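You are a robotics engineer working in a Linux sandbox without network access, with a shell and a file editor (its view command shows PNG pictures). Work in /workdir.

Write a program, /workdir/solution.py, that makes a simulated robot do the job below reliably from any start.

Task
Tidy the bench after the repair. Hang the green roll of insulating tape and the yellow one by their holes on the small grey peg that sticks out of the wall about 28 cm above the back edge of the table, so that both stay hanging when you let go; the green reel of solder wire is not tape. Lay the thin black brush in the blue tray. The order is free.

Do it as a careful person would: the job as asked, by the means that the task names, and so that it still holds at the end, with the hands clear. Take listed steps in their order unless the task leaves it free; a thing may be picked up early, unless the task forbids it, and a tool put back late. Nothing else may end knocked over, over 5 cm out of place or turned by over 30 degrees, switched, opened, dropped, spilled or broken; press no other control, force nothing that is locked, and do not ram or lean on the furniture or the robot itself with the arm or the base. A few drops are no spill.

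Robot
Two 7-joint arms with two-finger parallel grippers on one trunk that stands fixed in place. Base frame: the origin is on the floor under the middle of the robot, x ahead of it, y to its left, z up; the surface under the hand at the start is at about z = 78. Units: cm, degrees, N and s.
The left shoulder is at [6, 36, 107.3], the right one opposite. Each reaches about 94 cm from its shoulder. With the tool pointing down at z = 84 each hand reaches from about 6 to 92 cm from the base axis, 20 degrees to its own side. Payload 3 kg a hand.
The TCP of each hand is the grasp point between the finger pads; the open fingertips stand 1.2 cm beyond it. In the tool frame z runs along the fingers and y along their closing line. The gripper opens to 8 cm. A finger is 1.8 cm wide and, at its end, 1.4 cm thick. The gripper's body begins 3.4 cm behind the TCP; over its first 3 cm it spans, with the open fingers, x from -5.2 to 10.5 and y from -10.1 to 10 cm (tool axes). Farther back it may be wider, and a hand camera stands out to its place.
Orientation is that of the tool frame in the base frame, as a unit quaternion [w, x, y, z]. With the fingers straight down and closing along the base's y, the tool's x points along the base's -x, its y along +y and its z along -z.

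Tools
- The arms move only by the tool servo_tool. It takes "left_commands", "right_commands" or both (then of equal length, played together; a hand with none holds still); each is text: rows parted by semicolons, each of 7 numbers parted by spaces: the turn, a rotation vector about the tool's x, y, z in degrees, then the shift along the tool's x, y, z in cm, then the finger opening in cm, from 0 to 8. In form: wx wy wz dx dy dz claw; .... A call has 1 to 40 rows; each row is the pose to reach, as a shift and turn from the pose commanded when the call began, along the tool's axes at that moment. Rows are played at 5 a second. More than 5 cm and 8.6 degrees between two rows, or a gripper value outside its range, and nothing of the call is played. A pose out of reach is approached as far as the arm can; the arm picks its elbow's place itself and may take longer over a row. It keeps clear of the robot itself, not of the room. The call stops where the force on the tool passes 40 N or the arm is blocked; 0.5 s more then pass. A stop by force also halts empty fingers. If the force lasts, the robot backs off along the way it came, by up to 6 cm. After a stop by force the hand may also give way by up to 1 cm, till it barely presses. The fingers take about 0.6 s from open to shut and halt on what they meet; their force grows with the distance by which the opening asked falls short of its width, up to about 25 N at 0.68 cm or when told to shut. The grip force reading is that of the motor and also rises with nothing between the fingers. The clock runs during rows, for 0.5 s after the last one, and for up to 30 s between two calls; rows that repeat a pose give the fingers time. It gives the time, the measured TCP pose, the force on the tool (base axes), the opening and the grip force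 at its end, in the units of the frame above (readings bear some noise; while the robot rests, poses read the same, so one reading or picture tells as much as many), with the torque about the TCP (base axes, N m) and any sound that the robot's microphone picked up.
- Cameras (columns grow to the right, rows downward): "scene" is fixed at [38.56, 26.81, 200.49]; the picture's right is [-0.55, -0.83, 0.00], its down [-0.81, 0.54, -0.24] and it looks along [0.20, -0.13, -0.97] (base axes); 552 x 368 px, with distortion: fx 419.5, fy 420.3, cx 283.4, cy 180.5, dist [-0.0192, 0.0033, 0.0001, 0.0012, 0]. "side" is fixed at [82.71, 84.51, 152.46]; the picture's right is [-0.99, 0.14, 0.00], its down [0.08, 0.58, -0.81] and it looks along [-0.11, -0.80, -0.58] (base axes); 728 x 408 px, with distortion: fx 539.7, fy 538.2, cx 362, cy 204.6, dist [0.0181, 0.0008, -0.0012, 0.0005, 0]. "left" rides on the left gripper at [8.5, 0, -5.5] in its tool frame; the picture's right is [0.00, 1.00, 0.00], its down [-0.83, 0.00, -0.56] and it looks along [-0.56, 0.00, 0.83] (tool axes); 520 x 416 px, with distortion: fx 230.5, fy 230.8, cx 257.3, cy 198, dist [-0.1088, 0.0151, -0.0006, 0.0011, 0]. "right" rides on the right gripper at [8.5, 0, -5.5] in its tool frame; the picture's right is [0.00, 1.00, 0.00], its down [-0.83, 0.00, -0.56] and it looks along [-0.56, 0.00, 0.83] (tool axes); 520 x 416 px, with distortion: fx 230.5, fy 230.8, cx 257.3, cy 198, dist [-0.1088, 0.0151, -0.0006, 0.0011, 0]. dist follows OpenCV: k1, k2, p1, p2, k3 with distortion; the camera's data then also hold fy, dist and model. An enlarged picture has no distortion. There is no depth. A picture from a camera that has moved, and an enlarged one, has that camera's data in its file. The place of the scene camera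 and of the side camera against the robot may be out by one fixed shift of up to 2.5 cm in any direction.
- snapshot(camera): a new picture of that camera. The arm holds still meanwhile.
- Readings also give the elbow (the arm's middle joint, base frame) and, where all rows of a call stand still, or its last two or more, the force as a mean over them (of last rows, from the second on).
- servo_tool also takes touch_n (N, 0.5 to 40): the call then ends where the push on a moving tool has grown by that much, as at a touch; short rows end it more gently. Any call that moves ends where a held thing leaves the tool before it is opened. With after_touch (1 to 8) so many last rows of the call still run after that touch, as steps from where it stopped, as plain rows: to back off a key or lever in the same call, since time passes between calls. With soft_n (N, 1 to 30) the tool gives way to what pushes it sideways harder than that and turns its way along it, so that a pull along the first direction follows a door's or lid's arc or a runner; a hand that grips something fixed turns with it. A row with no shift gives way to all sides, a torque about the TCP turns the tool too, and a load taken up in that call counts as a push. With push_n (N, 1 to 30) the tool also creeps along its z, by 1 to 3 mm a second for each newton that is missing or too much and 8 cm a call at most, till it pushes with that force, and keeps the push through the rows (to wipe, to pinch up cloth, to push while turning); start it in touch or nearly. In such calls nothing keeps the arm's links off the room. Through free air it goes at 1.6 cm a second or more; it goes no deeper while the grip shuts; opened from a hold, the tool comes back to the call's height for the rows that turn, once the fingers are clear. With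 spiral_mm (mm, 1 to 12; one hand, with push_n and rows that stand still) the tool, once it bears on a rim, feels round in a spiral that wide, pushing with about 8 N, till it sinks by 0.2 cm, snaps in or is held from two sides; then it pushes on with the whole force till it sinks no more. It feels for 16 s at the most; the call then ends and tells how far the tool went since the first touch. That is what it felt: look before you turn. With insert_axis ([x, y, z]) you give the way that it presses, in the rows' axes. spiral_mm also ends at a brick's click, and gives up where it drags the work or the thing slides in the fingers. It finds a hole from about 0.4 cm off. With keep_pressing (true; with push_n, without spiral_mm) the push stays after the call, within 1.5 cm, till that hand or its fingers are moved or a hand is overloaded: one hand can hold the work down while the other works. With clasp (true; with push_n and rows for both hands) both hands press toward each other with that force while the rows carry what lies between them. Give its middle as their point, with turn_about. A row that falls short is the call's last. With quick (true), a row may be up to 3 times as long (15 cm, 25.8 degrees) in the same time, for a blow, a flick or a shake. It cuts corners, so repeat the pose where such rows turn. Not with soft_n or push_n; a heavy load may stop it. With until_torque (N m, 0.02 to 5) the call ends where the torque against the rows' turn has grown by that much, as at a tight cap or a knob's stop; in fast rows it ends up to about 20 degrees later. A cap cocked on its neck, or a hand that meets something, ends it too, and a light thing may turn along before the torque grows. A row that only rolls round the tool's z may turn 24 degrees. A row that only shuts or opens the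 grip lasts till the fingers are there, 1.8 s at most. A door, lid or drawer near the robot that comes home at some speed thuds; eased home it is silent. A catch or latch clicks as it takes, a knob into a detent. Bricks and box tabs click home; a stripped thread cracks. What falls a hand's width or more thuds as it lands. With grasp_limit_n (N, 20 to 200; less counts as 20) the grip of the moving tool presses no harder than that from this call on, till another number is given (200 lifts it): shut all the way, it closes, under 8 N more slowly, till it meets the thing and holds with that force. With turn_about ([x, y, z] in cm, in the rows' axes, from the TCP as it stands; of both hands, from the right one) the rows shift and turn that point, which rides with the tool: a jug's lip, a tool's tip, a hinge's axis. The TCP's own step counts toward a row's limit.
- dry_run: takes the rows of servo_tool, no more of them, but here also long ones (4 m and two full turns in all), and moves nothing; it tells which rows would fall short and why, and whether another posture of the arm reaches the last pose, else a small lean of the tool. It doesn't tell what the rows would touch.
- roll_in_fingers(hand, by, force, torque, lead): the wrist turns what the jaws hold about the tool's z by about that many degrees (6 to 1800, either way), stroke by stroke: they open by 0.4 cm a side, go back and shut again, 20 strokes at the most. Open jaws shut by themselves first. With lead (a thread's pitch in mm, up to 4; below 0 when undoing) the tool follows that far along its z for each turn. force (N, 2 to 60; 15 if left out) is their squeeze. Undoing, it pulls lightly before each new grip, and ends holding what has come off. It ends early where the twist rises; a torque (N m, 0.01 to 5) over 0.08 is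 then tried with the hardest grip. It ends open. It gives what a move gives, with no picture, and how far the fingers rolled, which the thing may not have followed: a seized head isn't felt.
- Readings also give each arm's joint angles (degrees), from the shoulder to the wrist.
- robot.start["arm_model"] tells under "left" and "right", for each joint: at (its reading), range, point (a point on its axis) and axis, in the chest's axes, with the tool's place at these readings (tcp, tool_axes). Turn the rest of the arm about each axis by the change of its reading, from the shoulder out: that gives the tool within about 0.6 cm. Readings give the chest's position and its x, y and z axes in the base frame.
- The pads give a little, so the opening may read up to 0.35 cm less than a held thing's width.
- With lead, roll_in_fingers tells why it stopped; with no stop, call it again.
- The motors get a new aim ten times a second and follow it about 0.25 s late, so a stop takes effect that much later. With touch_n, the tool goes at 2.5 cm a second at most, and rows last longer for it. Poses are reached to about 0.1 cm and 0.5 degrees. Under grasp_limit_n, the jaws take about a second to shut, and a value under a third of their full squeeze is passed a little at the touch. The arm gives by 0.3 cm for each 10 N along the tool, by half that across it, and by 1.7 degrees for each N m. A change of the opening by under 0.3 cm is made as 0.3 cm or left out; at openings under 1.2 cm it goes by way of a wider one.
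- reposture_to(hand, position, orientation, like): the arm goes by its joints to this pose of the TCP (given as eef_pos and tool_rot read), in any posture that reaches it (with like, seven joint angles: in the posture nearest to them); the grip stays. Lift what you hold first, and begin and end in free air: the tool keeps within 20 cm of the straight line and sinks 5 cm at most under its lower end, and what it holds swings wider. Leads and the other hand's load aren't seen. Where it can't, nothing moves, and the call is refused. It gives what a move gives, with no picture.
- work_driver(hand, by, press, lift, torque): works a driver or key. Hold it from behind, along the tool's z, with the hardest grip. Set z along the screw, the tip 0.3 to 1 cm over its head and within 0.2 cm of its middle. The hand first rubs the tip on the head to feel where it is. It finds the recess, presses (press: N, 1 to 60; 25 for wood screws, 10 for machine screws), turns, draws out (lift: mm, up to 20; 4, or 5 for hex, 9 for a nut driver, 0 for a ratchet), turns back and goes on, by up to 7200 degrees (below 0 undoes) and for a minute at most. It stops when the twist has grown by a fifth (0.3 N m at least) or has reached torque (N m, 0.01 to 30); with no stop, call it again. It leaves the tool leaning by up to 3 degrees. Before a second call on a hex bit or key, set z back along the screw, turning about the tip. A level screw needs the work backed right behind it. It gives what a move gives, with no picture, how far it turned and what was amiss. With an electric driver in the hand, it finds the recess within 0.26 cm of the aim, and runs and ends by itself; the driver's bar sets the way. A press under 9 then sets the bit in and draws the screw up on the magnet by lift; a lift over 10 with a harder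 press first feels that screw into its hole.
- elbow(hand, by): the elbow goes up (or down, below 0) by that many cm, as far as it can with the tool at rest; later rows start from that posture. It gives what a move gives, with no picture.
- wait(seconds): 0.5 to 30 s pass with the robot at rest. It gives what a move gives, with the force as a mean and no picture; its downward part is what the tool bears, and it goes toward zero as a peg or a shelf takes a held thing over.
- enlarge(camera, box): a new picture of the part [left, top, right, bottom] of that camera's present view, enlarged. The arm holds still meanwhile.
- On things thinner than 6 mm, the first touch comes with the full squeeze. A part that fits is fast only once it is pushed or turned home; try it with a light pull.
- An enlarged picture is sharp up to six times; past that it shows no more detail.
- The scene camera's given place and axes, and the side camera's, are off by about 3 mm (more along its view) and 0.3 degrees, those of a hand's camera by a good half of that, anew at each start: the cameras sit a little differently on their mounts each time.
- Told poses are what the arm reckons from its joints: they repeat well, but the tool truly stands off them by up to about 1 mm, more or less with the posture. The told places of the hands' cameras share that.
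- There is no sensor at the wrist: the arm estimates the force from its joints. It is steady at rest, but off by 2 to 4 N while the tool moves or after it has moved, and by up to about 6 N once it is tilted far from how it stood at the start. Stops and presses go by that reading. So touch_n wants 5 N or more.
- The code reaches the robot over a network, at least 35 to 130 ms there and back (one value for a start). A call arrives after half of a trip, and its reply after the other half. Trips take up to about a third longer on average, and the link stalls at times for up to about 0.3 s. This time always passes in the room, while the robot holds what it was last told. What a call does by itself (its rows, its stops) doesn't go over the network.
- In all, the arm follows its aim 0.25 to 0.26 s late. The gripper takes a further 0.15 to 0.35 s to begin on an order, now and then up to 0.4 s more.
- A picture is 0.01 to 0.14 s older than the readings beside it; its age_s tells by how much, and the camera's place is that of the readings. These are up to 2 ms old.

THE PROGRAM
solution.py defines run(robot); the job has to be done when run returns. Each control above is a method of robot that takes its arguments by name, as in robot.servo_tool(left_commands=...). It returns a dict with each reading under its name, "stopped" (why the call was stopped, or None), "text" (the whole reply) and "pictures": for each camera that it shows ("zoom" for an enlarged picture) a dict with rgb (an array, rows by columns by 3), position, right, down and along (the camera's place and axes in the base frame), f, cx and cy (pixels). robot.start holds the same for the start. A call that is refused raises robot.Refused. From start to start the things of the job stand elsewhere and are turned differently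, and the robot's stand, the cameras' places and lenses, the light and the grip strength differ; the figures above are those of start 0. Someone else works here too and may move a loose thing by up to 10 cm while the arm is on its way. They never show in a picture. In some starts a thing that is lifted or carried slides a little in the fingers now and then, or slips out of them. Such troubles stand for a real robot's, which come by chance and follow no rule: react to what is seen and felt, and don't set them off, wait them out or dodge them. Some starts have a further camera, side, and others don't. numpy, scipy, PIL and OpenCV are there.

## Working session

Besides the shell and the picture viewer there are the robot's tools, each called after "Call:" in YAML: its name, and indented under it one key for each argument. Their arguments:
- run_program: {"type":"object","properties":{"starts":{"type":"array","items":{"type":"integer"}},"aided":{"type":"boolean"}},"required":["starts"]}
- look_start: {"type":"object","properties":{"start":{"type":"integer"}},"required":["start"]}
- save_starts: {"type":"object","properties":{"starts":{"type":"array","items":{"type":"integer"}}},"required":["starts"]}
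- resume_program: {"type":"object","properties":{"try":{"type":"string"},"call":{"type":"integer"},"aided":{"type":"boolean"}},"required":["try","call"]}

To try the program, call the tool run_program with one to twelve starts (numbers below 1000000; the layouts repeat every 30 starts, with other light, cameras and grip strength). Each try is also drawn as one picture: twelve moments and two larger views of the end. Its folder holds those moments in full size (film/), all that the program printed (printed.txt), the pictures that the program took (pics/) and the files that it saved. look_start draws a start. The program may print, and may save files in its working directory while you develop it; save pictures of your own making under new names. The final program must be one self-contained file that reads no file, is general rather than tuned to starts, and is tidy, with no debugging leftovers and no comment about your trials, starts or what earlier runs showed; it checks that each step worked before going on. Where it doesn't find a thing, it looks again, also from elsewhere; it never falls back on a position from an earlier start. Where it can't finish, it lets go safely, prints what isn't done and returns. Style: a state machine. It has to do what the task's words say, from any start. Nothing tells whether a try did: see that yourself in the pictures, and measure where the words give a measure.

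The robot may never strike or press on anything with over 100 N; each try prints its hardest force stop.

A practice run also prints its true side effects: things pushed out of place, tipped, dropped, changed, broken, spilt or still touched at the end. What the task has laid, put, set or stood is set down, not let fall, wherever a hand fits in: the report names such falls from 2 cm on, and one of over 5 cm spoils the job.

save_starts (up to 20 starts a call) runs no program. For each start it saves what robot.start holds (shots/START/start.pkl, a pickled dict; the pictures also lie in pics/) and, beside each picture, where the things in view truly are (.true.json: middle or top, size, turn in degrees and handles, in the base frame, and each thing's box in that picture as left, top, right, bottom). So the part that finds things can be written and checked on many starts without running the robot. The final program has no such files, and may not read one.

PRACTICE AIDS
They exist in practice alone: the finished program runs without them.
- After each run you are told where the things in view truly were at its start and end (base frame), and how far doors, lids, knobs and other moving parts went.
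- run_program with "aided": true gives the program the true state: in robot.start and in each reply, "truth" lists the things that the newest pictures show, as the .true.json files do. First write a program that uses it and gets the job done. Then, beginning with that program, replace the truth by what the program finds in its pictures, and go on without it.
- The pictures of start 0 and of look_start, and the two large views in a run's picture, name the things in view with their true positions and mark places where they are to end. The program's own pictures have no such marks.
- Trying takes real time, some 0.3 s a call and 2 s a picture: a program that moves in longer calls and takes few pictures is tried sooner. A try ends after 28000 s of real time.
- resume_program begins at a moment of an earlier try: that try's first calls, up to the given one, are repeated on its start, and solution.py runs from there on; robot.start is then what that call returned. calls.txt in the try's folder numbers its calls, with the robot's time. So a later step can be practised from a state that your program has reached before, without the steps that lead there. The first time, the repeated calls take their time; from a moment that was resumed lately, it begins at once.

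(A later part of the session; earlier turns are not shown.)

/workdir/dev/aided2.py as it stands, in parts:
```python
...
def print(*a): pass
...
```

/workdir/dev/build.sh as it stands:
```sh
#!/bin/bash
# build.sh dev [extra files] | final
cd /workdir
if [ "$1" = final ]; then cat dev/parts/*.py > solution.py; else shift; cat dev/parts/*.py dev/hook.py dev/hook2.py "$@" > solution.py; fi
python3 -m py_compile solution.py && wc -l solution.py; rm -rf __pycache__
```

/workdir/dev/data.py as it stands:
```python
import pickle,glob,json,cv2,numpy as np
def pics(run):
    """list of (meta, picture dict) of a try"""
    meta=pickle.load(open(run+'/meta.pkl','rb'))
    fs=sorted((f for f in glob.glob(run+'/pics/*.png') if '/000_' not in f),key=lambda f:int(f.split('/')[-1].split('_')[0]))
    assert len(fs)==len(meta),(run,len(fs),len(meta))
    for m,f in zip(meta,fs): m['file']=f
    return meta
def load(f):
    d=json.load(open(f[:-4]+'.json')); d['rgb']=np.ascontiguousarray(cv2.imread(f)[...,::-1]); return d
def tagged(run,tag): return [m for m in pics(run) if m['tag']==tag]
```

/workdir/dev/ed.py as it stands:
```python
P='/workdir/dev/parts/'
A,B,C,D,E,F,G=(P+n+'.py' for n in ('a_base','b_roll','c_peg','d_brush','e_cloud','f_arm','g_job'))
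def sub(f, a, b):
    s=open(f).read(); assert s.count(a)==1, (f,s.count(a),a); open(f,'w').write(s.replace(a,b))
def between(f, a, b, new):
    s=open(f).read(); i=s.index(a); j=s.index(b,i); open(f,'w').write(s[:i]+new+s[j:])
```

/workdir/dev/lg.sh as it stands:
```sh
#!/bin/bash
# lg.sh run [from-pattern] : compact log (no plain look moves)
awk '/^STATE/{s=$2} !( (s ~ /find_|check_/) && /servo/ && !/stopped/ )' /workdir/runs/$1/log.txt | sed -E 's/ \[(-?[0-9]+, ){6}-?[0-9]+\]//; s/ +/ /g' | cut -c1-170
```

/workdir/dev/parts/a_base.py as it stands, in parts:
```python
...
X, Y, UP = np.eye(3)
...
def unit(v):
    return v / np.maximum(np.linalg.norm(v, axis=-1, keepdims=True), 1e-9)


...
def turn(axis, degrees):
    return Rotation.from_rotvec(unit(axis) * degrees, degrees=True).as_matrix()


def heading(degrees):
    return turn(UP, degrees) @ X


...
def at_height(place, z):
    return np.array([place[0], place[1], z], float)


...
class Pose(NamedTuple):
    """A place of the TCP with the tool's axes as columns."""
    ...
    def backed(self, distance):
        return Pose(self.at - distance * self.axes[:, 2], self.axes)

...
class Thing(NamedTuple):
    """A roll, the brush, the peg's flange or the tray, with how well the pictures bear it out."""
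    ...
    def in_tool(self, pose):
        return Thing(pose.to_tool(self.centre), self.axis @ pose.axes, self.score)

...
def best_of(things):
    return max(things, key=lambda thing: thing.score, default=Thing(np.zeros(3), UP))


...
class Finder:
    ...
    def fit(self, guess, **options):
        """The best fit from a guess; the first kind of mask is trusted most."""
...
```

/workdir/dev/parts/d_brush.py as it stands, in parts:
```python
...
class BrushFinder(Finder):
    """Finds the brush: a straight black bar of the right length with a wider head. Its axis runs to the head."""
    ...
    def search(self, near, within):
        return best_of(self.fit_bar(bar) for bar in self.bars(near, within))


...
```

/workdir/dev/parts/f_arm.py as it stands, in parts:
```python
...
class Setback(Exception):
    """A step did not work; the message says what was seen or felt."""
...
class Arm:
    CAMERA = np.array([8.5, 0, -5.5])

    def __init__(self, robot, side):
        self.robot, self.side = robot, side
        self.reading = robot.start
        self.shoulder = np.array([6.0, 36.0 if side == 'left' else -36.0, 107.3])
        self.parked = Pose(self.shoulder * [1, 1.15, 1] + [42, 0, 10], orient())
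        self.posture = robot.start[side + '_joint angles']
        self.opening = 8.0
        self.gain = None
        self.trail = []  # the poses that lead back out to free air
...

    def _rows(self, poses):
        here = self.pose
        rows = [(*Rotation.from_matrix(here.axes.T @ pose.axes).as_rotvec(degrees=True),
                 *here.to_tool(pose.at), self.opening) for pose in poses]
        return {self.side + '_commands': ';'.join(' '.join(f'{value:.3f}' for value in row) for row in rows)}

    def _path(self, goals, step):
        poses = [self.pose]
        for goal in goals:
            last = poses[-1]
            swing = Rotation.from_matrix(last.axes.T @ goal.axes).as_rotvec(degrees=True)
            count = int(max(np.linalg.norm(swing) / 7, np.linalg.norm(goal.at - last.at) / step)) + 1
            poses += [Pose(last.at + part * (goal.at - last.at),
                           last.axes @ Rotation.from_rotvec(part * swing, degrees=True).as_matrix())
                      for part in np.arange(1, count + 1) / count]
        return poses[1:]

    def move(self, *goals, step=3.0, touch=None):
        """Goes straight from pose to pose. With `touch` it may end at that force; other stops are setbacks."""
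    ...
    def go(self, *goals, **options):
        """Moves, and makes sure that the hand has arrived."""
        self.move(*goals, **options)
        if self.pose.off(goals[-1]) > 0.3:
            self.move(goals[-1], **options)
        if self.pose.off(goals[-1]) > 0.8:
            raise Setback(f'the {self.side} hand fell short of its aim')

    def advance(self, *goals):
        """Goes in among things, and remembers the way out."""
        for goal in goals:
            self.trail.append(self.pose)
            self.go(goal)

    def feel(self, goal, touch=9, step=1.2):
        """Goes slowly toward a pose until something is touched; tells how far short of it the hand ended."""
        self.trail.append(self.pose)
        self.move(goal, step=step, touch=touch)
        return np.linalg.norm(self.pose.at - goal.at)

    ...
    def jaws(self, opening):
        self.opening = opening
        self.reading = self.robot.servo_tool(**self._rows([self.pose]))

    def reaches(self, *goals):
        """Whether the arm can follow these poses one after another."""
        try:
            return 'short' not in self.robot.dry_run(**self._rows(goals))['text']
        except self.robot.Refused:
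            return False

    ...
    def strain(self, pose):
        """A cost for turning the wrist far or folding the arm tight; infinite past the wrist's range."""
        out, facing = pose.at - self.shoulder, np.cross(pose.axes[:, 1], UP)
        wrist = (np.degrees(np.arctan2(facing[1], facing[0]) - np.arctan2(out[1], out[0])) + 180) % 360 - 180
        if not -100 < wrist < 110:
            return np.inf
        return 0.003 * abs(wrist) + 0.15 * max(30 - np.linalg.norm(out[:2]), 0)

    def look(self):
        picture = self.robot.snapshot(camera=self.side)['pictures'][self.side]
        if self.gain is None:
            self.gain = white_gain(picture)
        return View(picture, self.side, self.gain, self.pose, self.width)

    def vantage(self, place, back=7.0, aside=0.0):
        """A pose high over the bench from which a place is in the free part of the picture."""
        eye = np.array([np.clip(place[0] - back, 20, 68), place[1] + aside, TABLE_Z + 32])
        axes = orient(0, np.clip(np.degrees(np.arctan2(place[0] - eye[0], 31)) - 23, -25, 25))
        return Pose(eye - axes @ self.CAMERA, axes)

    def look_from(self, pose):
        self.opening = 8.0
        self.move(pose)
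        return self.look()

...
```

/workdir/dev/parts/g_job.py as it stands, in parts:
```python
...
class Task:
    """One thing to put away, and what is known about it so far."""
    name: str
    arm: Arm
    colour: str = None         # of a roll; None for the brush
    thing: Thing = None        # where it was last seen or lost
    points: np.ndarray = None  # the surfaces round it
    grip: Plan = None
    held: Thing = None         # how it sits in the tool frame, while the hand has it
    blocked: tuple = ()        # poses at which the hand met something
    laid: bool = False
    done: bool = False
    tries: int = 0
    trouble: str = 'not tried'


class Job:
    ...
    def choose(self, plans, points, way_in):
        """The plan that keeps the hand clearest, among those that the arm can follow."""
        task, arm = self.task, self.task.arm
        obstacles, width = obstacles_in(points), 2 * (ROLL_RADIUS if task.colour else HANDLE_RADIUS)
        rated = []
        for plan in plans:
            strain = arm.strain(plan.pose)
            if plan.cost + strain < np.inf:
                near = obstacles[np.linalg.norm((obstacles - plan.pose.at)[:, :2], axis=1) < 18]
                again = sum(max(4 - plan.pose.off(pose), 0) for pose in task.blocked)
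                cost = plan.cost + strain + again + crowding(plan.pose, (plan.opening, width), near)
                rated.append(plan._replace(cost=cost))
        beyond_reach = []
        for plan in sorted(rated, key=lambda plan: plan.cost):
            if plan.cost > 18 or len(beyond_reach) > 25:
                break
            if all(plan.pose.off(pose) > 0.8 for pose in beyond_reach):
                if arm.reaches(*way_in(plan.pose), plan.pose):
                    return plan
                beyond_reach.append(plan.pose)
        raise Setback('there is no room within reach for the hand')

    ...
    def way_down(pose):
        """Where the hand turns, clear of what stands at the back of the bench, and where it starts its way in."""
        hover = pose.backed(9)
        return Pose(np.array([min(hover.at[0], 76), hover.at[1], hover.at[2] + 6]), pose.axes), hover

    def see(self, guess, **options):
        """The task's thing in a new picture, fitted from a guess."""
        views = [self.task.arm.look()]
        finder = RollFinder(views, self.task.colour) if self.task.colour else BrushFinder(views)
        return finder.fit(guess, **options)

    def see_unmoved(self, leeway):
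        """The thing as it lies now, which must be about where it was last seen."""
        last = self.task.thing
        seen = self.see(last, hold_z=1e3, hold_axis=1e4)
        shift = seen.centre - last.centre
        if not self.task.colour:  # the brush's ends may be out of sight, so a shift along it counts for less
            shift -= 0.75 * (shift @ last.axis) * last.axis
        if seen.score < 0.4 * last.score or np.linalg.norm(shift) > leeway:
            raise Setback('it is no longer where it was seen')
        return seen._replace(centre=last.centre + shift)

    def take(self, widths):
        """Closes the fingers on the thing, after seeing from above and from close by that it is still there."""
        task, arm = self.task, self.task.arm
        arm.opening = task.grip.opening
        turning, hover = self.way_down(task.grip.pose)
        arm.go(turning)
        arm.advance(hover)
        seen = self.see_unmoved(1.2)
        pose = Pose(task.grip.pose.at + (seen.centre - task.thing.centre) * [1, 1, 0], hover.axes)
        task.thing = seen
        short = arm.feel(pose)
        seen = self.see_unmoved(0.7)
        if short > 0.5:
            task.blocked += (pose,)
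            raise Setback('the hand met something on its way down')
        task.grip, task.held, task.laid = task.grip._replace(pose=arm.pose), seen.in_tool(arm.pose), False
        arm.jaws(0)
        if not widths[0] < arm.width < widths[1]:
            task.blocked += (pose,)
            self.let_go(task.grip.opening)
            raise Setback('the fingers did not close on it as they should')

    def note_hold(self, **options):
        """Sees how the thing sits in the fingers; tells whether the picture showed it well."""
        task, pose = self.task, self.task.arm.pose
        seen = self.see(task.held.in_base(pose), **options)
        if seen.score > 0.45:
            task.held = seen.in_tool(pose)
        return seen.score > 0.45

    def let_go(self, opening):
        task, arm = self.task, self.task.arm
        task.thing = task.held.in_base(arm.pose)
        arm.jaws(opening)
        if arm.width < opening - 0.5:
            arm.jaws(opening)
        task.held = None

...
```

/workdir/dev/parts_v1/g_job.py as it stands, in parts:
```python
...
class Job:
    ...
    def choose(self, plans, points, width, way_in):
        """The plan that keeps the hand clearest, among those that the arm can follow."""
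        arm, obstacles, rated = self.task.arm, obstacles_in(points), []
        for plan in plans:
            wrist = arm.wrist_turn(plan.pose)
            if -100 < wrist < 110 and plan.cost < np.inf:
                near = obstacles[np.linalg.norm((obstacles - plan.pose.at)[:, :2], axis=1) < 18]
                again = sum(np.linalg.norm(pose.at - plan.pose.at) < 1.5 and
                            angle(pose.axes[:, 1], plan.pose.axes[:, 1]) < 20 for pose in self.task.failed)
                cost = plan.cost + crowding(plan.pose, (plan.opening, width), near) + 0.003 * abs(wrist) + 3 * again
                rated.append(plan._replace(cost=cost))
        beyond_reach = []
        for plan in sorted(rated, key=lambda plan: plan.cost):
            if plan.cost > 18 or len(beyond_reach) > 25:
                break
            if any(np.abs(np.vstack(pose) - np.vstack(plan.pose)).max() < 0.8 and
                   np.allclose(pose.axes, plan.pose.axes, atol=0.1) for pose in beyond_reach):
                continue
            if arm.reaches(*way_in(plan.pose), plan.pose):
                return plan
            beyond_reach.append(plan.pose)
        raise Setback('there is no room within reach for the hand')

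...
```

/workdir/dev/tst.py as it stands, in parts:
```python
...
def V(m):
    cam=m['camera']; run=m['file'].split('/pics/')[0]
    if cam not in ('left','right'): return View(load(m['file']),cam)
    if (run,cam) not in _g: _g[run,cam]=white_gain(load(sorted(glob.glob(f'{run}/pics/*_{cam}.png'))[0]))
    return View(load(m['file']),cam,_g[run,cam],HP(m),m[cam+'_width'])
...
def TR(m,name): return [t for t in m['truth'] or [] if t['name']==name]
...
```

```bash
cd /workdir; bash dev/lg.sh 010_start3 | head -70; echo; grep -n -B3 -A12 "joint 4" runs/010_start13/log.txt | head -60 | cut -c1-200
```

```text
 truth insu[74.5, 21.5, 78.9]/-90/0 insu[66.5, 21.0, 78.9]/-90/0 anti[29.7, -8.5, 78.7]/19/0 part[32.0, -32.0, 78.3]/0/None
STATE next_task 
 #1 servo r 2.6 [47.97, -41.46, 117.3] w 8.0 F [-0.2, 0.7, -1.0] 
 truth part[32.0, -32.0, 80.0]/0/0
STATE find_peg the green roll
 truth 
 truth part[32.0, -32.0, 80.0]/0/0
 truth 
 peg [104.48 29.91 106.16] [-1. 0.006 -0.001] 0.87
STATE find_roll the green roll
 found [74.56 21.51 78.9 ] [-0. -0. 1.] 0.99
STATE grip_roll the green roll
 plan [74.56 21.51 79.4 ] yaw 15 z [ 0. 0. -1.] 8.0 cost 0.21
 #30 servo l 31.4 [74.6, 21.48, 94.43] w 8.0 F [-0.8, -0.1, -0.9] 
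 #31 servo l 32.6 [74.54, 21.48, 88.43] w 8.0 F [0.0, -0.6, 1.3] 
 see [74.57 21.58 78.9 ] [-0. -0. 1.] 0.99 tool [-0.08 0.11 9.53]
 #33 servo l 37.0 [74.6, 21.6, 79.36] w 8.0 F [-1.8, -0.7, 1.1] 
 see [74.71 21.59 78.9 ] [-0. -0. 1.] 0.26 tool [-0.1 -0.04 0.46]
!! SETBACK GRIP_ROLL it is no longer where it was seen
STATE recover the green roll
 #35 servo l 38.9 [74.46, 21.48, 88.4] w 8.0 F [-1.0, -0.3, -0.5] 
 #36 servo l 40.3 [74.7, 21.48, 94.5] w 8.0 F [0.1, 0.0, -2.1] 
STATE next_task the green roll
STATE find_roll the green roll
 found [74.56 21.52 78.9 ] [-0. -0. 1.] 0.99
STATE grip_roll the green roll
 plan [74.56 21.52 79.4 ] yaw -15 z [ 0. 0. -1.] 8.0 cost 0.17
 #50 servo l 55.7 [74.62, 21.55, 94.44] w 8.0 F [-1.8, 0.9, -1.0] 
 #51 servo l 57.0 [74.53, 21.5, 88.43] w 8.0 F [-0.3, 0.7, 0.4] 
 see [74.68 21.52 78.9 ] [-0. -0. 1.] 0.88 tool [-0.17 0.1 9.53]
 #53 servo l 61.5 [74.71, 21.55, 79.3] w 8.0 F [0.6, 1.5, -0.6] 
 see [74.74 21.52 78.9 ] [-0. 0. 1.] 0.26 tool [-0.03 -0.02 0.4 ]
!! SETBACK GRIP_ROLL it is no longer where it was seen
STATE recover the green roll
 #55 servo l 64.1 [74.6, 21.4, 88.44] w 8.0 F [-1.1, 1.4, 0.1] 
 #56 servo l 65.5 [74.61, 21.61, 94.46] w 8.0 F [-1.1, 0.8, 0.1] 
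STATE next_task the green roll
STATE find_roll the green roll
 found [74.55 21.51 78.9 ] [-0. -0. 1.] 0.99
STATE grip_roll the green roll
 plan [74.55 21.51 79.4 ] yaw 0 z [ 0. 0. -1.] 8.0 cost 0.19
 #70 servo l 79.5 [74.53, 21.4, 94.49] w 8.0 F [0.0, 0.3, -1.7] 
 #71 servo l 80.7 [74.59, 21.54, 88.37] w 8.0 F [-1.4, 0.0, -0.6] 
 see [74.7 21.56 78.9 ] [-0. -0. 1.] 0.95 tool [-0.11 0. 9.47]
 #73 servo l 85.2 [74.7, 21.55, 79.32] w 8.0 F [-0.3, 0.2, 1.2] 
 see [74.68 21.55 78.9 ] [-0. 0. 1.] 0.28 tool [ 0.02 -0. 0.42]
!! SETBACK GRIP_ROLL it is no longer where it was seen
STATE recover the green roll
 #75 servo l 87.1 [74.58, 21.55, 88.39] w 8.0 F [-0.9, -1.4, -1.7] 
 #76 servo l 88.5 [74.51, 21.41, 94.53] w 8.0 F [-0.2, 1.2, -2.2] 
 #77 servo l 91.9 [47.96, 41.49, 117.07] w 8.0 F [-1.5, 0.2, -1.8] 
STATE next_task the green roll
STATE find_roll the green roll
 found [74.56 21.51 78.9 ] [-0. 0. 1.] 0.99
STATE grip_roll the green roll
 plan [74.56 21.51 79.4 ] yaw 0 z [ 0. -0. -1.] 8.0 cost 0.1
 #91 servo l 109.8 [74.56, 21.5, 94.34] w 8.0 F [-0.5, -0.2, 0.6] 
 #92 servo l 110.8 [74.54, 21.5, 88.54] w 8.0 F [-1.3, 0.3, -0.2] 
 see [74.74 21.59 78.9 ] [-0. 0. 1.] 0.93 tool [-0.12 0.11 9.64]
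 #94 servo l 116.0 [74.66, 21.55, 79.38] w 8.0 F [0.2, -1.6, -1.3] 
 see [74.68 21.58 78.9 ] [-0. 0. 1.] 0.28 tool [-0.02 0.03 0.48]
!! SETBACK GRIP_ROLL it is no longer where it was seen
STATE recover the green roll
 #96 servo l 117.9 [74.52, 21.52, 88.54] w 8.0 F [-1.0, 0.4, 0.3] 
 #97 servo l 119.1 [74.58, 21.47, 94.26] w 8.0 F [-0.9, -0.8, -0.4] 
STATE next_task the green roll
STATE find_roll the green roll
 found [74.56 21.51 78.9 ] [-0. 0. 1.] 0.99
STATE grip_roll the green roll
 plan [74.56 21.51 79.4 ] yaw 0 z [ 0. -0. -1.] 8.0 cost 0.15

22-  #27 servo l 25.7 [77.71, 19.68, 103.14] w 8.01 [12, 72, 2, 6, 0, 112, 13] F [0.1, 1.7, -0.9] 
23-   found [75.01 18.14 78.9 ] [-0.  0.  1.] 1.0
24-STATE grip_roll the green roll
25:  #29 dry left hand would fall short: row 1, 2, 3 (row 1: joint 4 at its end (1 is at the shoulder); short by 9.1 cm and 18.0 degrees; another posture of the arm reaches the last pose)
26:  #30 dry left hand would fall short: row 1, 2, 3 (row 1: joint 4 at its end (1 is at the shoulder); short by 9.2 cm and 10.0 degrees; another posture of the arm reaches the last pose)
27:  #31 dry left hand would fall short: row 1, 2, 3 (row 1: joint 4 at its end (1 is at the shoulder); short by 9.2 cm and 18.0 degrees; another posture of the arm reaches the last pose)
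28:  #32 dry left hand would fall short: row 1, 2, 3 (row 1: joint 4 at its end (1 is at the shoulder); short by 9.2 cm and 31.0 degrees; another posture of the arm reaches the last pose)
29:  #33 dry left hand would fall short: row 1, 2, 3 (row 1: joint 4 at its end (1 is at the shoulder); short by 9.2 cm and 31.0 degrees; another posture of the arm reaches the last pose)
30:  #34 dry left hand would fall short: row 1, 2, 3 (row 1: joint 4 at its end (1 is at the shoulder); short by 9.1 cm and 45.0 degrees; another posture of the arm reaches the last pose)
31:  #35 dry left hand would fall short: row 1, 2, 3 (row 1: joint 4 at its end (1 is at the shoulder); short by 9.1 cm and 59.0 degrees; another posture of the arm reaches the last pose)
32:  #36 dry left hand would fall short: row 1, 2, 3 (row 1: joint 4 at its end (1 is at the shoulder); short by 9.1 cm and 45.0 degrees; another posture of the arm reaches the last pose)
33:  #37 dry left hand would fall short: row 1, 2, 3 (row 1: joint 4 at its end (1 is at the shoulder); short by 7.0 cm and 12.0 degrees; another posture of the arm reaches the last pose)
34:  #38 dry left hand would fall short: row 1, 2, 3 (row 1: joint 4 at its end (1 is at the shoulder); short by 8.0 cm and 4.0 degrees; another posture of the arm reaches the last pose)
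35:  #39 dry left hand would fall short: row 1, 2, 3 (row 1: joint 4 at its end (1 is at the shoulder); short by 8.0 cm and 14.0 degrees; another posture of the arm reaches the last pose)
36:  #40 dry left hand would fall short: row 1, 2, 3 (row 1: joint 4 at its end (1 is at the shoulder); short by 10.0 cm and 38.0 degrees; another posture of the arm reaches the last pose)
37:  #41 dry left hand would fall short: row 1, 2, 3 (row 1: joint 4 at its end (1 is at the shoulder); short by 6.0 cm and 19.0 degrees; another posture of the arm reaches the last pose)
38:  #42 dry left hand would fall short: row 1, 2, 3 (row 1: joint 4 at its end (1 is at the shoulder); short by 10.2 cm and 29.0 degrees; another posture of the arm reaches the last pose)
39:  #43 dry left hand would fall short: row 1, 2, 3 (row 1: joint 4 at its end (1 is at the shoulder); short by 6.4 cm and 31.0 degrees; another posture of the arm reaches the last pose)
40:  #44 dry left hand would fall short: row 1, 2, 3 (row 1: joint 4 at its end (1 is at the shoulder); short by 9.8 cm and 51.0 degrees; another posture of the arm reaches the last pose)
41:  #45 dry left hand would fall short: row 1, 2, 3 (row 1: joint 4 at its end (1 is at the shoulder); short by 8.0 cm and 27.0 degrees; another posture of the arm reaches the last pose)
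42:  #46 dry left hand would fall short: row 1, 2, 3 (row 1: joint 4 at its end (1 is at the shoulder); short by 10.3 cm and 51.0 degrees; another posture of the arm reaches the last pose)
43:  #47 dry left hand would fall short: row 1, 2, 3 (row 1: joint 4 at its end (1 is at the shoulder); short by 9.6 cm and 64.0 degrees; another posture of the arm reaches the last pose)
44:  #48 dry left hand would fall short: row 1, 2, 3 (row 1: joint 4 at its end (1 is at the shoulder); short by 10.3 cm and 64.0 degrees; another posture of the arm reaches the last pose)
45:  #49 dry left hand would fall short: row 1, 2, 3 (row 1: joint 4 at its end (1 is at the shoulder); short by 10.3 cm and 25.0 degrees; another posture of the arm reaches the last pose)
46:  #50 dry left hand would fall short: row 1, 2, 3 (row 1: joint 4 at its end (1 is at the shoulder); short by 9.4 cm and 78.0 degrees; another posture of the arm reaches the last pose)
47:  #51 dry left hand would fall short: row 1, 2, 3 (row 1: joint 4 at its end (1 is at the shoulder); short by 10.3 cm and 38.0 degrees; another posture of the arm reaches the last pose)
48:  #52 dry left hand would fall short: row 1, 2, 3 (row 1: joint 4 at its end (1 is at the shoulder); short by 10.2 cm and 29.0 degrees; another posture of the arm reaches the last pose)
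49:  #53 dry left hand would fall short: row 1, 2, 3 (row 1: joint 4 at its end (1 is at the shoulder); short by 8.3 cm and 18.0 degrees; another posture of the arm reaches the last pose)
50:  #54 dry left hand would fall short: row 1, 2, 3 (row 1: joint 4 at its end (1 is at the shoulder); short by 8.4 cm and 10.0 degrees; another posture of the arm reaches the last pose)
51-!! SETBACK GRIP_ROLL there is no room within reach for the hand
52-STATE recover the green roll
53-STATE next_task the green roll
54-STATE find_roll the green roll
55-  #55 servo l 32.8 [77.61, 19.57, 103.12] w 8.01 [12, 72, 2, 7, 0, 112, 13] F [0.7, 1.5, -0.6] 
56-  #57 servo l 33.8 [77.47, 19.49, 103.19] w 8.01 [12, 72, 2, 6, 0, 112, 13] F [0.2, 1.1, -0.3] 
57-  #59 servo l 35.0 [76.93, 17.36, 103.2] w 8.01 [14, 72, 2, 6, 1, 112, 15] F [-0.2, 1.1, -0.4] 
58-  #61 servo l 36.8 [78.74, 18.15, 103.06] w 8.01 [14, 60, -2, 28, 5, 101, 13] F [-0.1, 1.8, -0.1] 
59-  #63 servo l 38.3 [75.52, 23.06, 103.16] w 8.01 [11, 40, -2, 64, 3, 86, 9] F [0.4, 0.5, 0.5] 
60-  #65 servo l 39.5 [75.46, 18.26, 103.1] w 8.01 [14, 42, -1, 61, 3, 87, 13] F [0.7, 1.1, -1.2] 
61-   found [75.01 18.13 78.9 ] [-0.  0.  1.] 1.0
62-STATE grip_roll the green roll
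```

```bash
cd /workdir; ls dev
```

```text
aided1.py
aided2.py
build.sh
data.py
ed.py
hook.py
hook2.py
lg.sh
lib0.py
mont.py
parts
parts_v1
pre_yellow.py
sm.sh
summ.py
t1.py
t2.py
t3.py
tst.py
```

```bash
cd /workdir; ls shots | head -30; python3 - <<'E'
import pickle,glob,numpy as np
np.set_printoptions(precision=2,suppress=True)
s=pickle.load(open(sorted(glob.glob('shots/*/start.pkl'))[0],'rb'))
print(s['arm_model']['left'])
E
sed -n 14,23p runs/010_start13/log.txt | cut -c1-200
for r in runs/008_* runs/010_*; do echo $r $(grep -E "servo l" $r/log.txt | sed -E 's/.*w [0-9.]+ \[([^]]*)\].*/\1/' | awk -F, '{print $4}' | sort -n | head -4 | tr '\n' ' '); done
```

```text
0
1
10
11
12
13
14
15
16
17
18
19
2
3
4
5
6
7
8
9
{'at': [-0.07, -23.06, 2.97, 114.02, 1.16, 89.04, 2.61], 'range': [[-164.0, 164.0], [-99.0, 99.0], [-164.0, 164.0], [6.0, 174.0], [-164.0, 164.0], [-33.0, 179.0], [-209.0, 119.0]], 'point': [[6.0, 36.0, 0.0], [6.0, 36.0, 0.0], [-6.38, 35.99, 29.07], [1.2, 35.57, 32.3], [39.69, 33.62, 39.89], [39.69, 33.62, 39.89], [48.48, 33.22, 29.18]], 'axis': [[0.0, 0.0, -1.0], [-0.0012, 1.0, 0.0], [0.3918, 0.0005, -0.9201], [0.0465, 0.9987, 0.0203], [-0.9988, 0.0461, 0.0172], [0.0461, 0.9989, 0.0], [0.0005, 0.0, 1.0]], 'slides': [False, False, False, False, False, False, False], 'tcp': [48.47, 33.22, 19.18], 'tool_axes': [[-1.0, 0.0005, 0.0005], [0.0005, 1.0, 0.0], [-0.0005, 0.0, -1.0]]}
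  #16 servo l 16.7 [78.69, 20.95, 103.0] w 8.01 [20, 26, -9, 98, -3, 32, 60] F [-0.1, 2.0, 0.1] 
   peg [104.78  24.9  105.98] [-1.     0.01  -0.001] 0.89
STATE find_roll the green roll
  #17 servo l 19.2 [72.36, 21.92, 103.14] w 8.01 [9, 32, 3, 77, 1, 81, 12] F [0.8, 2.0, -1.1] 
  #19 servo l 20.5 [71.42, 18.0, 103.07] w 8.01 [12, 32, 4, 77, 1, 81, 15] F [0.4, 1.9, 0.0] 
  #21 servo l 22.1 [75.4, 13.07, 103.02] w 8.01 [15, 47, 4, 53, 0, 90, 18] F [0.8, 0.7, -0.4] 
  #23 servo l 23.6 [78.68, 18.18, 103.0] w 8.01 [12, 62, 4, 26, -1, 102, 14] F [0.0, 0.7, -0.2] 
  #25 servo l 24.7 [77.71, 19.82, 103.08] w 8.01 [12, 72, 2, 6, 0, 112, 13] F [-0.6, 1.9, -0.8] 
  #27 servo l 25.7 [77.71, 19.68, 103.14] w 8.01 [12, 72, 2, 6, 0, 112, 13] F [0.1, 1.7, -0.9] 
   found [75.01 18.14 78.9 ] [-0.  0.  1.] 1.0
runs/008_start1 31 38 38 45
runs/008_start12 26 31 37 37
runs/008_start15 25 26 28 36
runs/008_start2 41 41 42 42
runs/008_start4 45 45 45 45
runs/008_start8 30 39 39 42
runs/010_start13 6 6 6 6
runs/010_start19 26 26 26 39
runs/010_start3 43 44 44 44
runs/010_start34 45 45 45 45
runs/010_start44 43 43 44 44
runs/010_start5 47 47 47 47
runs/010_start6 44 46 46 49
runs/010_start7 27 37 37 39
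```

```bash
cd /workdir; cat > dev/t4.py <<'E'
exec(open('/workdir/dev/tst.py').read())
import re
s=pickle.load(open('shots/0/start.pkl','rb')); M=s['arm_model']['left']
def fk(q):
    R=np.eye(3); t=np.zeros(3)
    for a,p,q0,qq in zip(M['axis'],M['point'],M['at'],q):
        r=turn(np.array(a),qq-q0); p=np.array(p)
        t=t+R@(p-r@p); R=R@r
    return R@np.array(M['tcp'])+t+[0,0,107.28], R@np.array(M['tool_axes']).T, R@np.array(M['point'][4])+t+[0,0,107.28]
sh=np.array([6,36,107.3])
rows=[]
for f in sorted(glob.glob('runs/0[01][089]_*/log.txt')):
    st=''
    for l in open(f):
        if l.startswith('STATE'): st=l.split()[1]
        m=re.search(r'servo l [0-9.]+ (\[.*?\]) w [0-9.]+ (\[.*?\])',l)
        if m:
            at,q=eval(m[1]),eval(m[2])
            if q[3]<48:
                p,R,w=fk(q); hub=np.array(at)-20.7*R[:,2]-sh; al=hub@R[:,2]; ac=np.sqrt(hub@hub-al*al)
                rows.append((q[3],round(np.hypot(al,ac-8.8),2),round(np.linalg.norm(w-sh),2),st,at,f[5:-8],q))
seen=set()
for r in sorted(rows):
    if (r[0],r[3]) not in seen: print(*r); seen.add((r[0],r[3]))
E
python3 dev/t4.py
```

```text
6 70.55 70.98 find_roll [76.93, 17.36, 103.2] 010_start13 [14, 72, 2, 6, 1, 112, 15]
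7 71.05 71.02 find_roll [77.61, 19.57, 103.12] 010_start13 [12, 72, 2, 7, 0, 112, 13]
25 71.98 74.87 put_down [76.02, 19.42, 96.31] 008_start15 [18, 68, 6, 25, -25, 110, -42]
26 71.64 72.14 find_roll [78.47, 16.69, 103.22] 008_start15 [8, 62, 21, 26, -15, 102, 18]
27 71.93 72.15 find_roll [78.44, 17.19, 102.93] 010_start7 [13, 61, 4, 27, 0, 102, 15]
28 71.62 72.11 find_roll [78.74, 18.15, 103.06] 010_start13 [14, 60, -2, 28, 5, 101, 13]
28 71.84 74.94 put_down [76.0, 19.46, 96.27] 008_start15 [18, 67, 6, 28, -25, 108, -42]
30 72.3 72.14 find_roll [78.23, 16.33, 102.84] 008_start8 [13, 60, 6, 30, -2, 101, 16]
31 71.87 72.11 find_roll [78.21, 16.45, 102.9] 008_start1 [13, 59, 5, 31, -2, 100, 16]
35 71.72 76.68 hang_roll [99.53, 25.06, 105.92] 010_start13 [15, 74, -24, 35, 14, 4, 100]
36 71.62 76.46 hang_roll [99.43, 25.11, 105.86] 010_start13 [15, 74, -23, 36, 15, 3, 98]
37 71.57 76.63 hang_roll [99.39, 25.12, 106.17] 010_start7 [16, 73, -24, 37, 13, 3, 101]
38 71.55 76.47 hang_roll [99.36, 25.09, 105.86] 008_start1 [15, 73, -24, 38, 12, 2, 101]
39 71.47 76.45 hang_roll [99.28, 24.94, 106.06] 010_start7 [15, 72, -21, 39, 9, 2, 102]
40 71.42 76.43 hang_roll [99.3, 25.46, 106.32] 010_start19 [16, 72, -24, 40, 14, 2, 99]
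41 71.35 75.64 hang_roll [99.59, 30.14, 105.91] 008_start2 [10, 70, -14, 41, 12, 0, 92]
42 71.22 71.48 find_roll [78.05, 18.41, 102.94] 008_start2 [10, 53, 7, 42, -3, 95, 15]
42 71.24 75.43 hang_roll [99.46, 30.11, 106.11] 008_start2 [9, 69, -12, 42, 12, -1, 91]
43 71.08 71.33 find_roll [78.52, 21.54, 103.06] 010_start3 [9, 52, 4, 43, -1, 95, 12]
43 71.1 74.71 hang_roll [99.54, 35.03, 105.93] 010_start44 [4, 69, -5, 43, 19, -1, 76]
44 70.93 71.23 find_roll [78.41, 21.55, 103.06] 010_start3 [3, 52, 17, 44, -10, 95, 15]
44 70.95 74.59 hang_roll [99.39, 35.28, 105.94] 010_start44 [4, 68, -5, 44, 22, -1, 73]
45 70.9 71.13 find_roll [78.46, 21.5, 103.06] 010_start3 [6, 51, 10, 45, -5, 94, 13]
45 70.93 74.52 hang_roll [99.34, 34.92, 105.98] 008_start4 [4, 67, -5, 45, 20, -2, 75]
46 70.81 71.03 find_roll [78.37, 21.46, 103.02] 010_start3 [6, 51, 10, 46, -5, 93, 13]
46 70.93 75.03 hang_roll [99.17, 30.45, 106.09] 010_start3 [8, 67, -10, 46, 0, -3, 99]
47 70.72 71.43 find_roll [76.24, 6.46, 104.2] 008_start15 [19, 50, 8, 47, -5, 86, 25]
47 70.76 74.35 hang_roll [99.18, 35.11, 106.14] 010_start5 [4, 66, -3, 47, 15, -3, 78]
```

```bash
cd /workdir; cat dev/data.py; cat > dev/t5.py <<'E'
exec(open('/workdir/dev/tst.py').read())
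import re
for run in sorted(glob.glob('/workdir/runs/008_*')+glob.glob('/workdir/runs/010_*')):
    ms=[m for m in pics(run) if m['tag'] in('grip_brush',)]
    out=[]
    for m in ms:
        t=TR(m,'anti-static brush')
        if not t: out.append('none'); continue
        t=t[0]; c=np.array(t['centre']); v=V(m); F=BrushFinder([v])
        best=None
        r=[]
        for opt in (dict(hold_z=1e3,hold_axis=1e4),dict(hold_z=2,hold_axis=1e4),dict(hold_z=10,hold_axis=1e4)):
            b=best_of(F.fit(Thing(at_height(c,78.8),heading(t['yaw']+d)),**opt) for d in (0,180))
            e=b.centre-c; r.append(f"{b.score:.2f}/{e@np.cross(UP,b.axis):+.2f}/{b.centre[2]-78.8:+.2f}")
        out.append(' '.join(r))
    print(run[-10:],' | '.join(out))
E
python3 dev/t5.py
```

```text
import pickle,glob,json,cv2,numpy as np
def pics(run):
    """list of (meta, picture dict) of a try"""
    meta=pickle.load(open(run+'/meta.pkl','rb'))
    fs=sorted((f for f in glob.glob(run+'/pics/*.png') if '/000_' not in f),key=lambda f:int(f.split('/')[-1].split('_')[0]))
    assert len(fs)==len(meta),(run,len(fs),len(meta))
    for m,f in zip(meta,fs): m['file']=f
    return meta
def load(f):
    d=json.load(open(f[:-4]+'.json')); d['rgb']=np.ascontiguousarray(cv2.imread(f)[...,::-1]); return d
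def tagged(run,tag): return [m for m in pics(run) if m['tag']==tag]
008_start1 1.00/+0.12/+0.00 1.00/+0.12/+0.01 1.00/+0.12/+0.00 | 1.00/+0.08/+0.00 0.98/+0.08/+0.11 1.00/+0.08/+0.02
08_start12 1.00/-0.21/+0.00 1.00/-0.21/+0.03 1.00/-0.21/+0.01 | 0.98/-0.14/+0.00 1.00/-0.14/+0.07 0.98/-0.14/+0.01
08_start15 0.98/-0.09/+0.00 0.98/-0.09/+0.03 0.98/-0.09/+0.00 | 0.96/-0.03/+0.00 0.96/-0.03/+0.01 0.96/-0.03/+0.00
008_start2 1.00/+0.19/+0.00 1.00/+0.19/+0.01 1.00/+0.19/-0.00 | 0.92/+0.13/+0.00 0.92/+0.13/+0.08 0.92/+0.13/+0.01
008_start4 0.98/-0.07/+0.00 0.98/-0.07/+0.04 0.98/-0.07/+0.01 | 0.91/-0.02/+0.00 0.89/-0.01/-0.03 0.93/-0.02/+0.02 | 1.00/-0.05/+0.00 1.00/-0.05/+0.04 1.00/-0.05/+0.01 | 0.97/-0.04/+0.00 1.00/-0.04/+0.07 0.98/-0.04/+0.01
008_start8 0.96/-0.25/+0.00 0.96/-0.25/+0.04 0.96/-0.25/+0.01 | 0.95/-0.24/+0.00 0.93/-0.24/+0.08 0.95/-0.24/+0.01
10_start13 0.98/-0.02/+0.00 0.98/-0.02/+0.04 0.98/-0.02/+0.00 | 0.96/-0.01/+0.00 0.95/-0.00/+0.14 0.96/-0.01/+0.02
10_start19 1.00/-0.10/-0.00 1.00/-0.10/-0.00 1.00/-0.10/+0.00 | 0.93/-0.10/+0.00 0.98/-0.09/+0.12 0.95/-0.10/+0.03
010_start3 0.94/-0.12/+0.00 0.94/-0.12/+0.01 0.94/-0.12/+0.00 | 0.92/-0.04/+0.00 0.92/-0.05/+0.05 0.92/-0.05/+0.01
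10_start34 1.00/-0.04/+0.00 1.00/-0.04/+0.03 1.00/-0.04/+0.01 | 0.21/-0.28/+0.00 0.21/-0.28/+0.00 0.21/-0.28/+0.00 | 0.89/-0.04/+0.00 0.86/-0.04/+0.02 0.88/-0.04/+0.00 | 0.89/-0.02/+0.00 0.90/-0.02/+0.06 0.90/-0.02/+0.01
10_start44 0.98/+0.13/+0.00 0.97/+0.13/+0.04 0.98/+0.13/+0.01 | 0.93/+0.17/+0.00 1.00/+0.17/+0.10 0.93/+0.17/+0.02
010_start5 0.98/-0.10/+0.00 0.98/-0.10/+0.06 0.98/-0.10/+0.01 | 0.95/-0.13/+0.00 0.91/-0.13/+0.09 0.95/-0.13/+0.02
010_start6 1.00/+0.13/-0.00 1.00/+0.13/-0.00 1.00/+0.13/-0.00 | 0.98/+0.10/+0.00 1.00/+0.11/+0.05 0.98/+0.10/+0.01
010_start7 1.00/-0.23/-0.00 1.00/-0.23/-0.05 1.00/-0.23/-0.01 | 1.00/-0.25/+0.00 0.98/-0.25/+0.05 1.00/-0.25/+0.01
```

```bash
cd /workdir; python3 - <<'E'
exec(open('dev/ed.py').read())
between(G,"    def see_unmoved(","    def note_hold(",'''    def see_unmoved(self, leeway):
        """The thing as it lies now, which must be about where it was last seen."""
        last = self.task.thing
        seen = self.see(last, hold_z=2, hold_axis=1e4)
        shift = (seen.centre - last.centre) * [1, 1, 0]
        if not self.task.colour:  # the brush's ends may be out of sight, so a shift along it counts for less
            shift -= 0.75 * (shift @ last.axis) * last.axis
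        if seen.score < 0.4 * last.score or np.linalg.norm(shift) > leeway:
            raise Setback('it is not seen to lie where it did')
        return seen._replace(centre=last.centre + shift)

    def take(self, widths):
        """Closes the fingers on the thing, after seeing from above and from close by that it is still there."""
        task, arm = self.task, self.task.arm
        failed_before, task.failed = task.failed, task.failed + (task.grip.pose,)
        arm.opening = task.grip.opening
        turning, hover = self.way_down(task.grip.pose)
        arm.go(turning)
        arm.advance(hover)
        seen = self.see_unmoved(1.2)
        pose = Pose(task.grip.pose.at + seen.centre - task.thing.centre, hover.axes)
        task.thing = seen
        short = arm.feel(pose)
        seen = self.see_unmoved(0.7)
        if short > 0.5:
            raise Setback('the hand met something on its way down')
        task.grip, task.held, task.laid = task.grip._replace(pose=arm.pose), seen.in_tool(arm.pose), False
        arm.jaws(0)
        if not widths[0] < arm.width < widths[1]:
            self.let_go(task.grip.opening)
            raise Setback('the fingers did not close on it as they should')
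        task.failed = failed_before

''')
s=open(G).read()
s=s.replace("task.blocked","task.failed").replace("    blocked: tuple = ()        # poses at which the hand met something\n","    failed: tuple = ()         # poses at which gripping it or setting it down went wrong\n")
open(G,'w').write(s)

sub(F,"""    CAMERA = np.array([8.5, 0, -5.5])
""","""    CAMERA = np.array([8.5, 0, -5.5])
    MAX_STRETCH = 71.5  # the elbow is straight at 72 cm, and may lock there
""")
sub(F,"""    def _rows(self, poses):
""",'''    def stretch(self, pose):
        """How far from the shoulder the wrist has to be for a pose."""
        hub = pose.backed(20.7).at - self.shoulder
        return np.hypot(hub @ pose.axes[:, 2], np.linalg.norm(np.cross(hub, pose.axes[:, 2])) - 8.8)

    def drawn_in(self, pose, spare=0.0):
        """The pose, moved toward the shoulder as far as it takes to keep the elbow bent."""
        excess = max(self.stretch(pose) + spare - self.MAX_STRETCH, 0)
        return Pose(pose.at - excess * unit(pose.at - self.shoulder), pose.axes)

    def _rows(self, poses):
''')
sub(F,"""        return poses[1:]
""","""        return [self.drawn_in(pose) for pose in poses[1:]]
""")
sub(F,"""        \"\"\"Whether the arm can follow these poses one after another.\"\"\"
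        try:
""","""        \"\"\"Whether the arm can follow these poses one after another.\"\"\"
        if max(map(self.stretch, goals)) > self.MAX_STRETCH:
            return False
        try:
""")
sub(F,"""infinite past the wrist's range.\"\"\"""","""infinite past the arm's range.\"\"\"""")
sub(F,"        if not -100 < wrist < 110:\n","        if not -100 < wrist < 110 or self.stretch(pose) > self.MAX_STRETCH:\n")
sub(F,"        return Pose(eye - axes @ self.CAMERA, axes)\n","        return self.drawn_in(Pose(eye - axes @ self.CAMERA, axes), spare=3)\n")
sub(F,"        self.move(pose)\n        return self.look()","        self.move(self.drawn_in(pose, spare=0.7))\n        return self.look()")
E
bash dev/build.sh dev; grep -n "failed" dev/parts/g_job.py
```

```text
1442 solution.py
35:    failed: tuple = ()         # poses at which gripping it or setting it down went wrong
114:                again = sum(max(4 - plan.pose.off(pose), 0) for pose in task.failed)
153:        failed_before, task.failed = task.failed, task.failed + (task.grip.pose,)
170:        task.failed = failed_before
217:            task.failed += (plan.pose,)
429:            task.failed += (plan.pose,)
```

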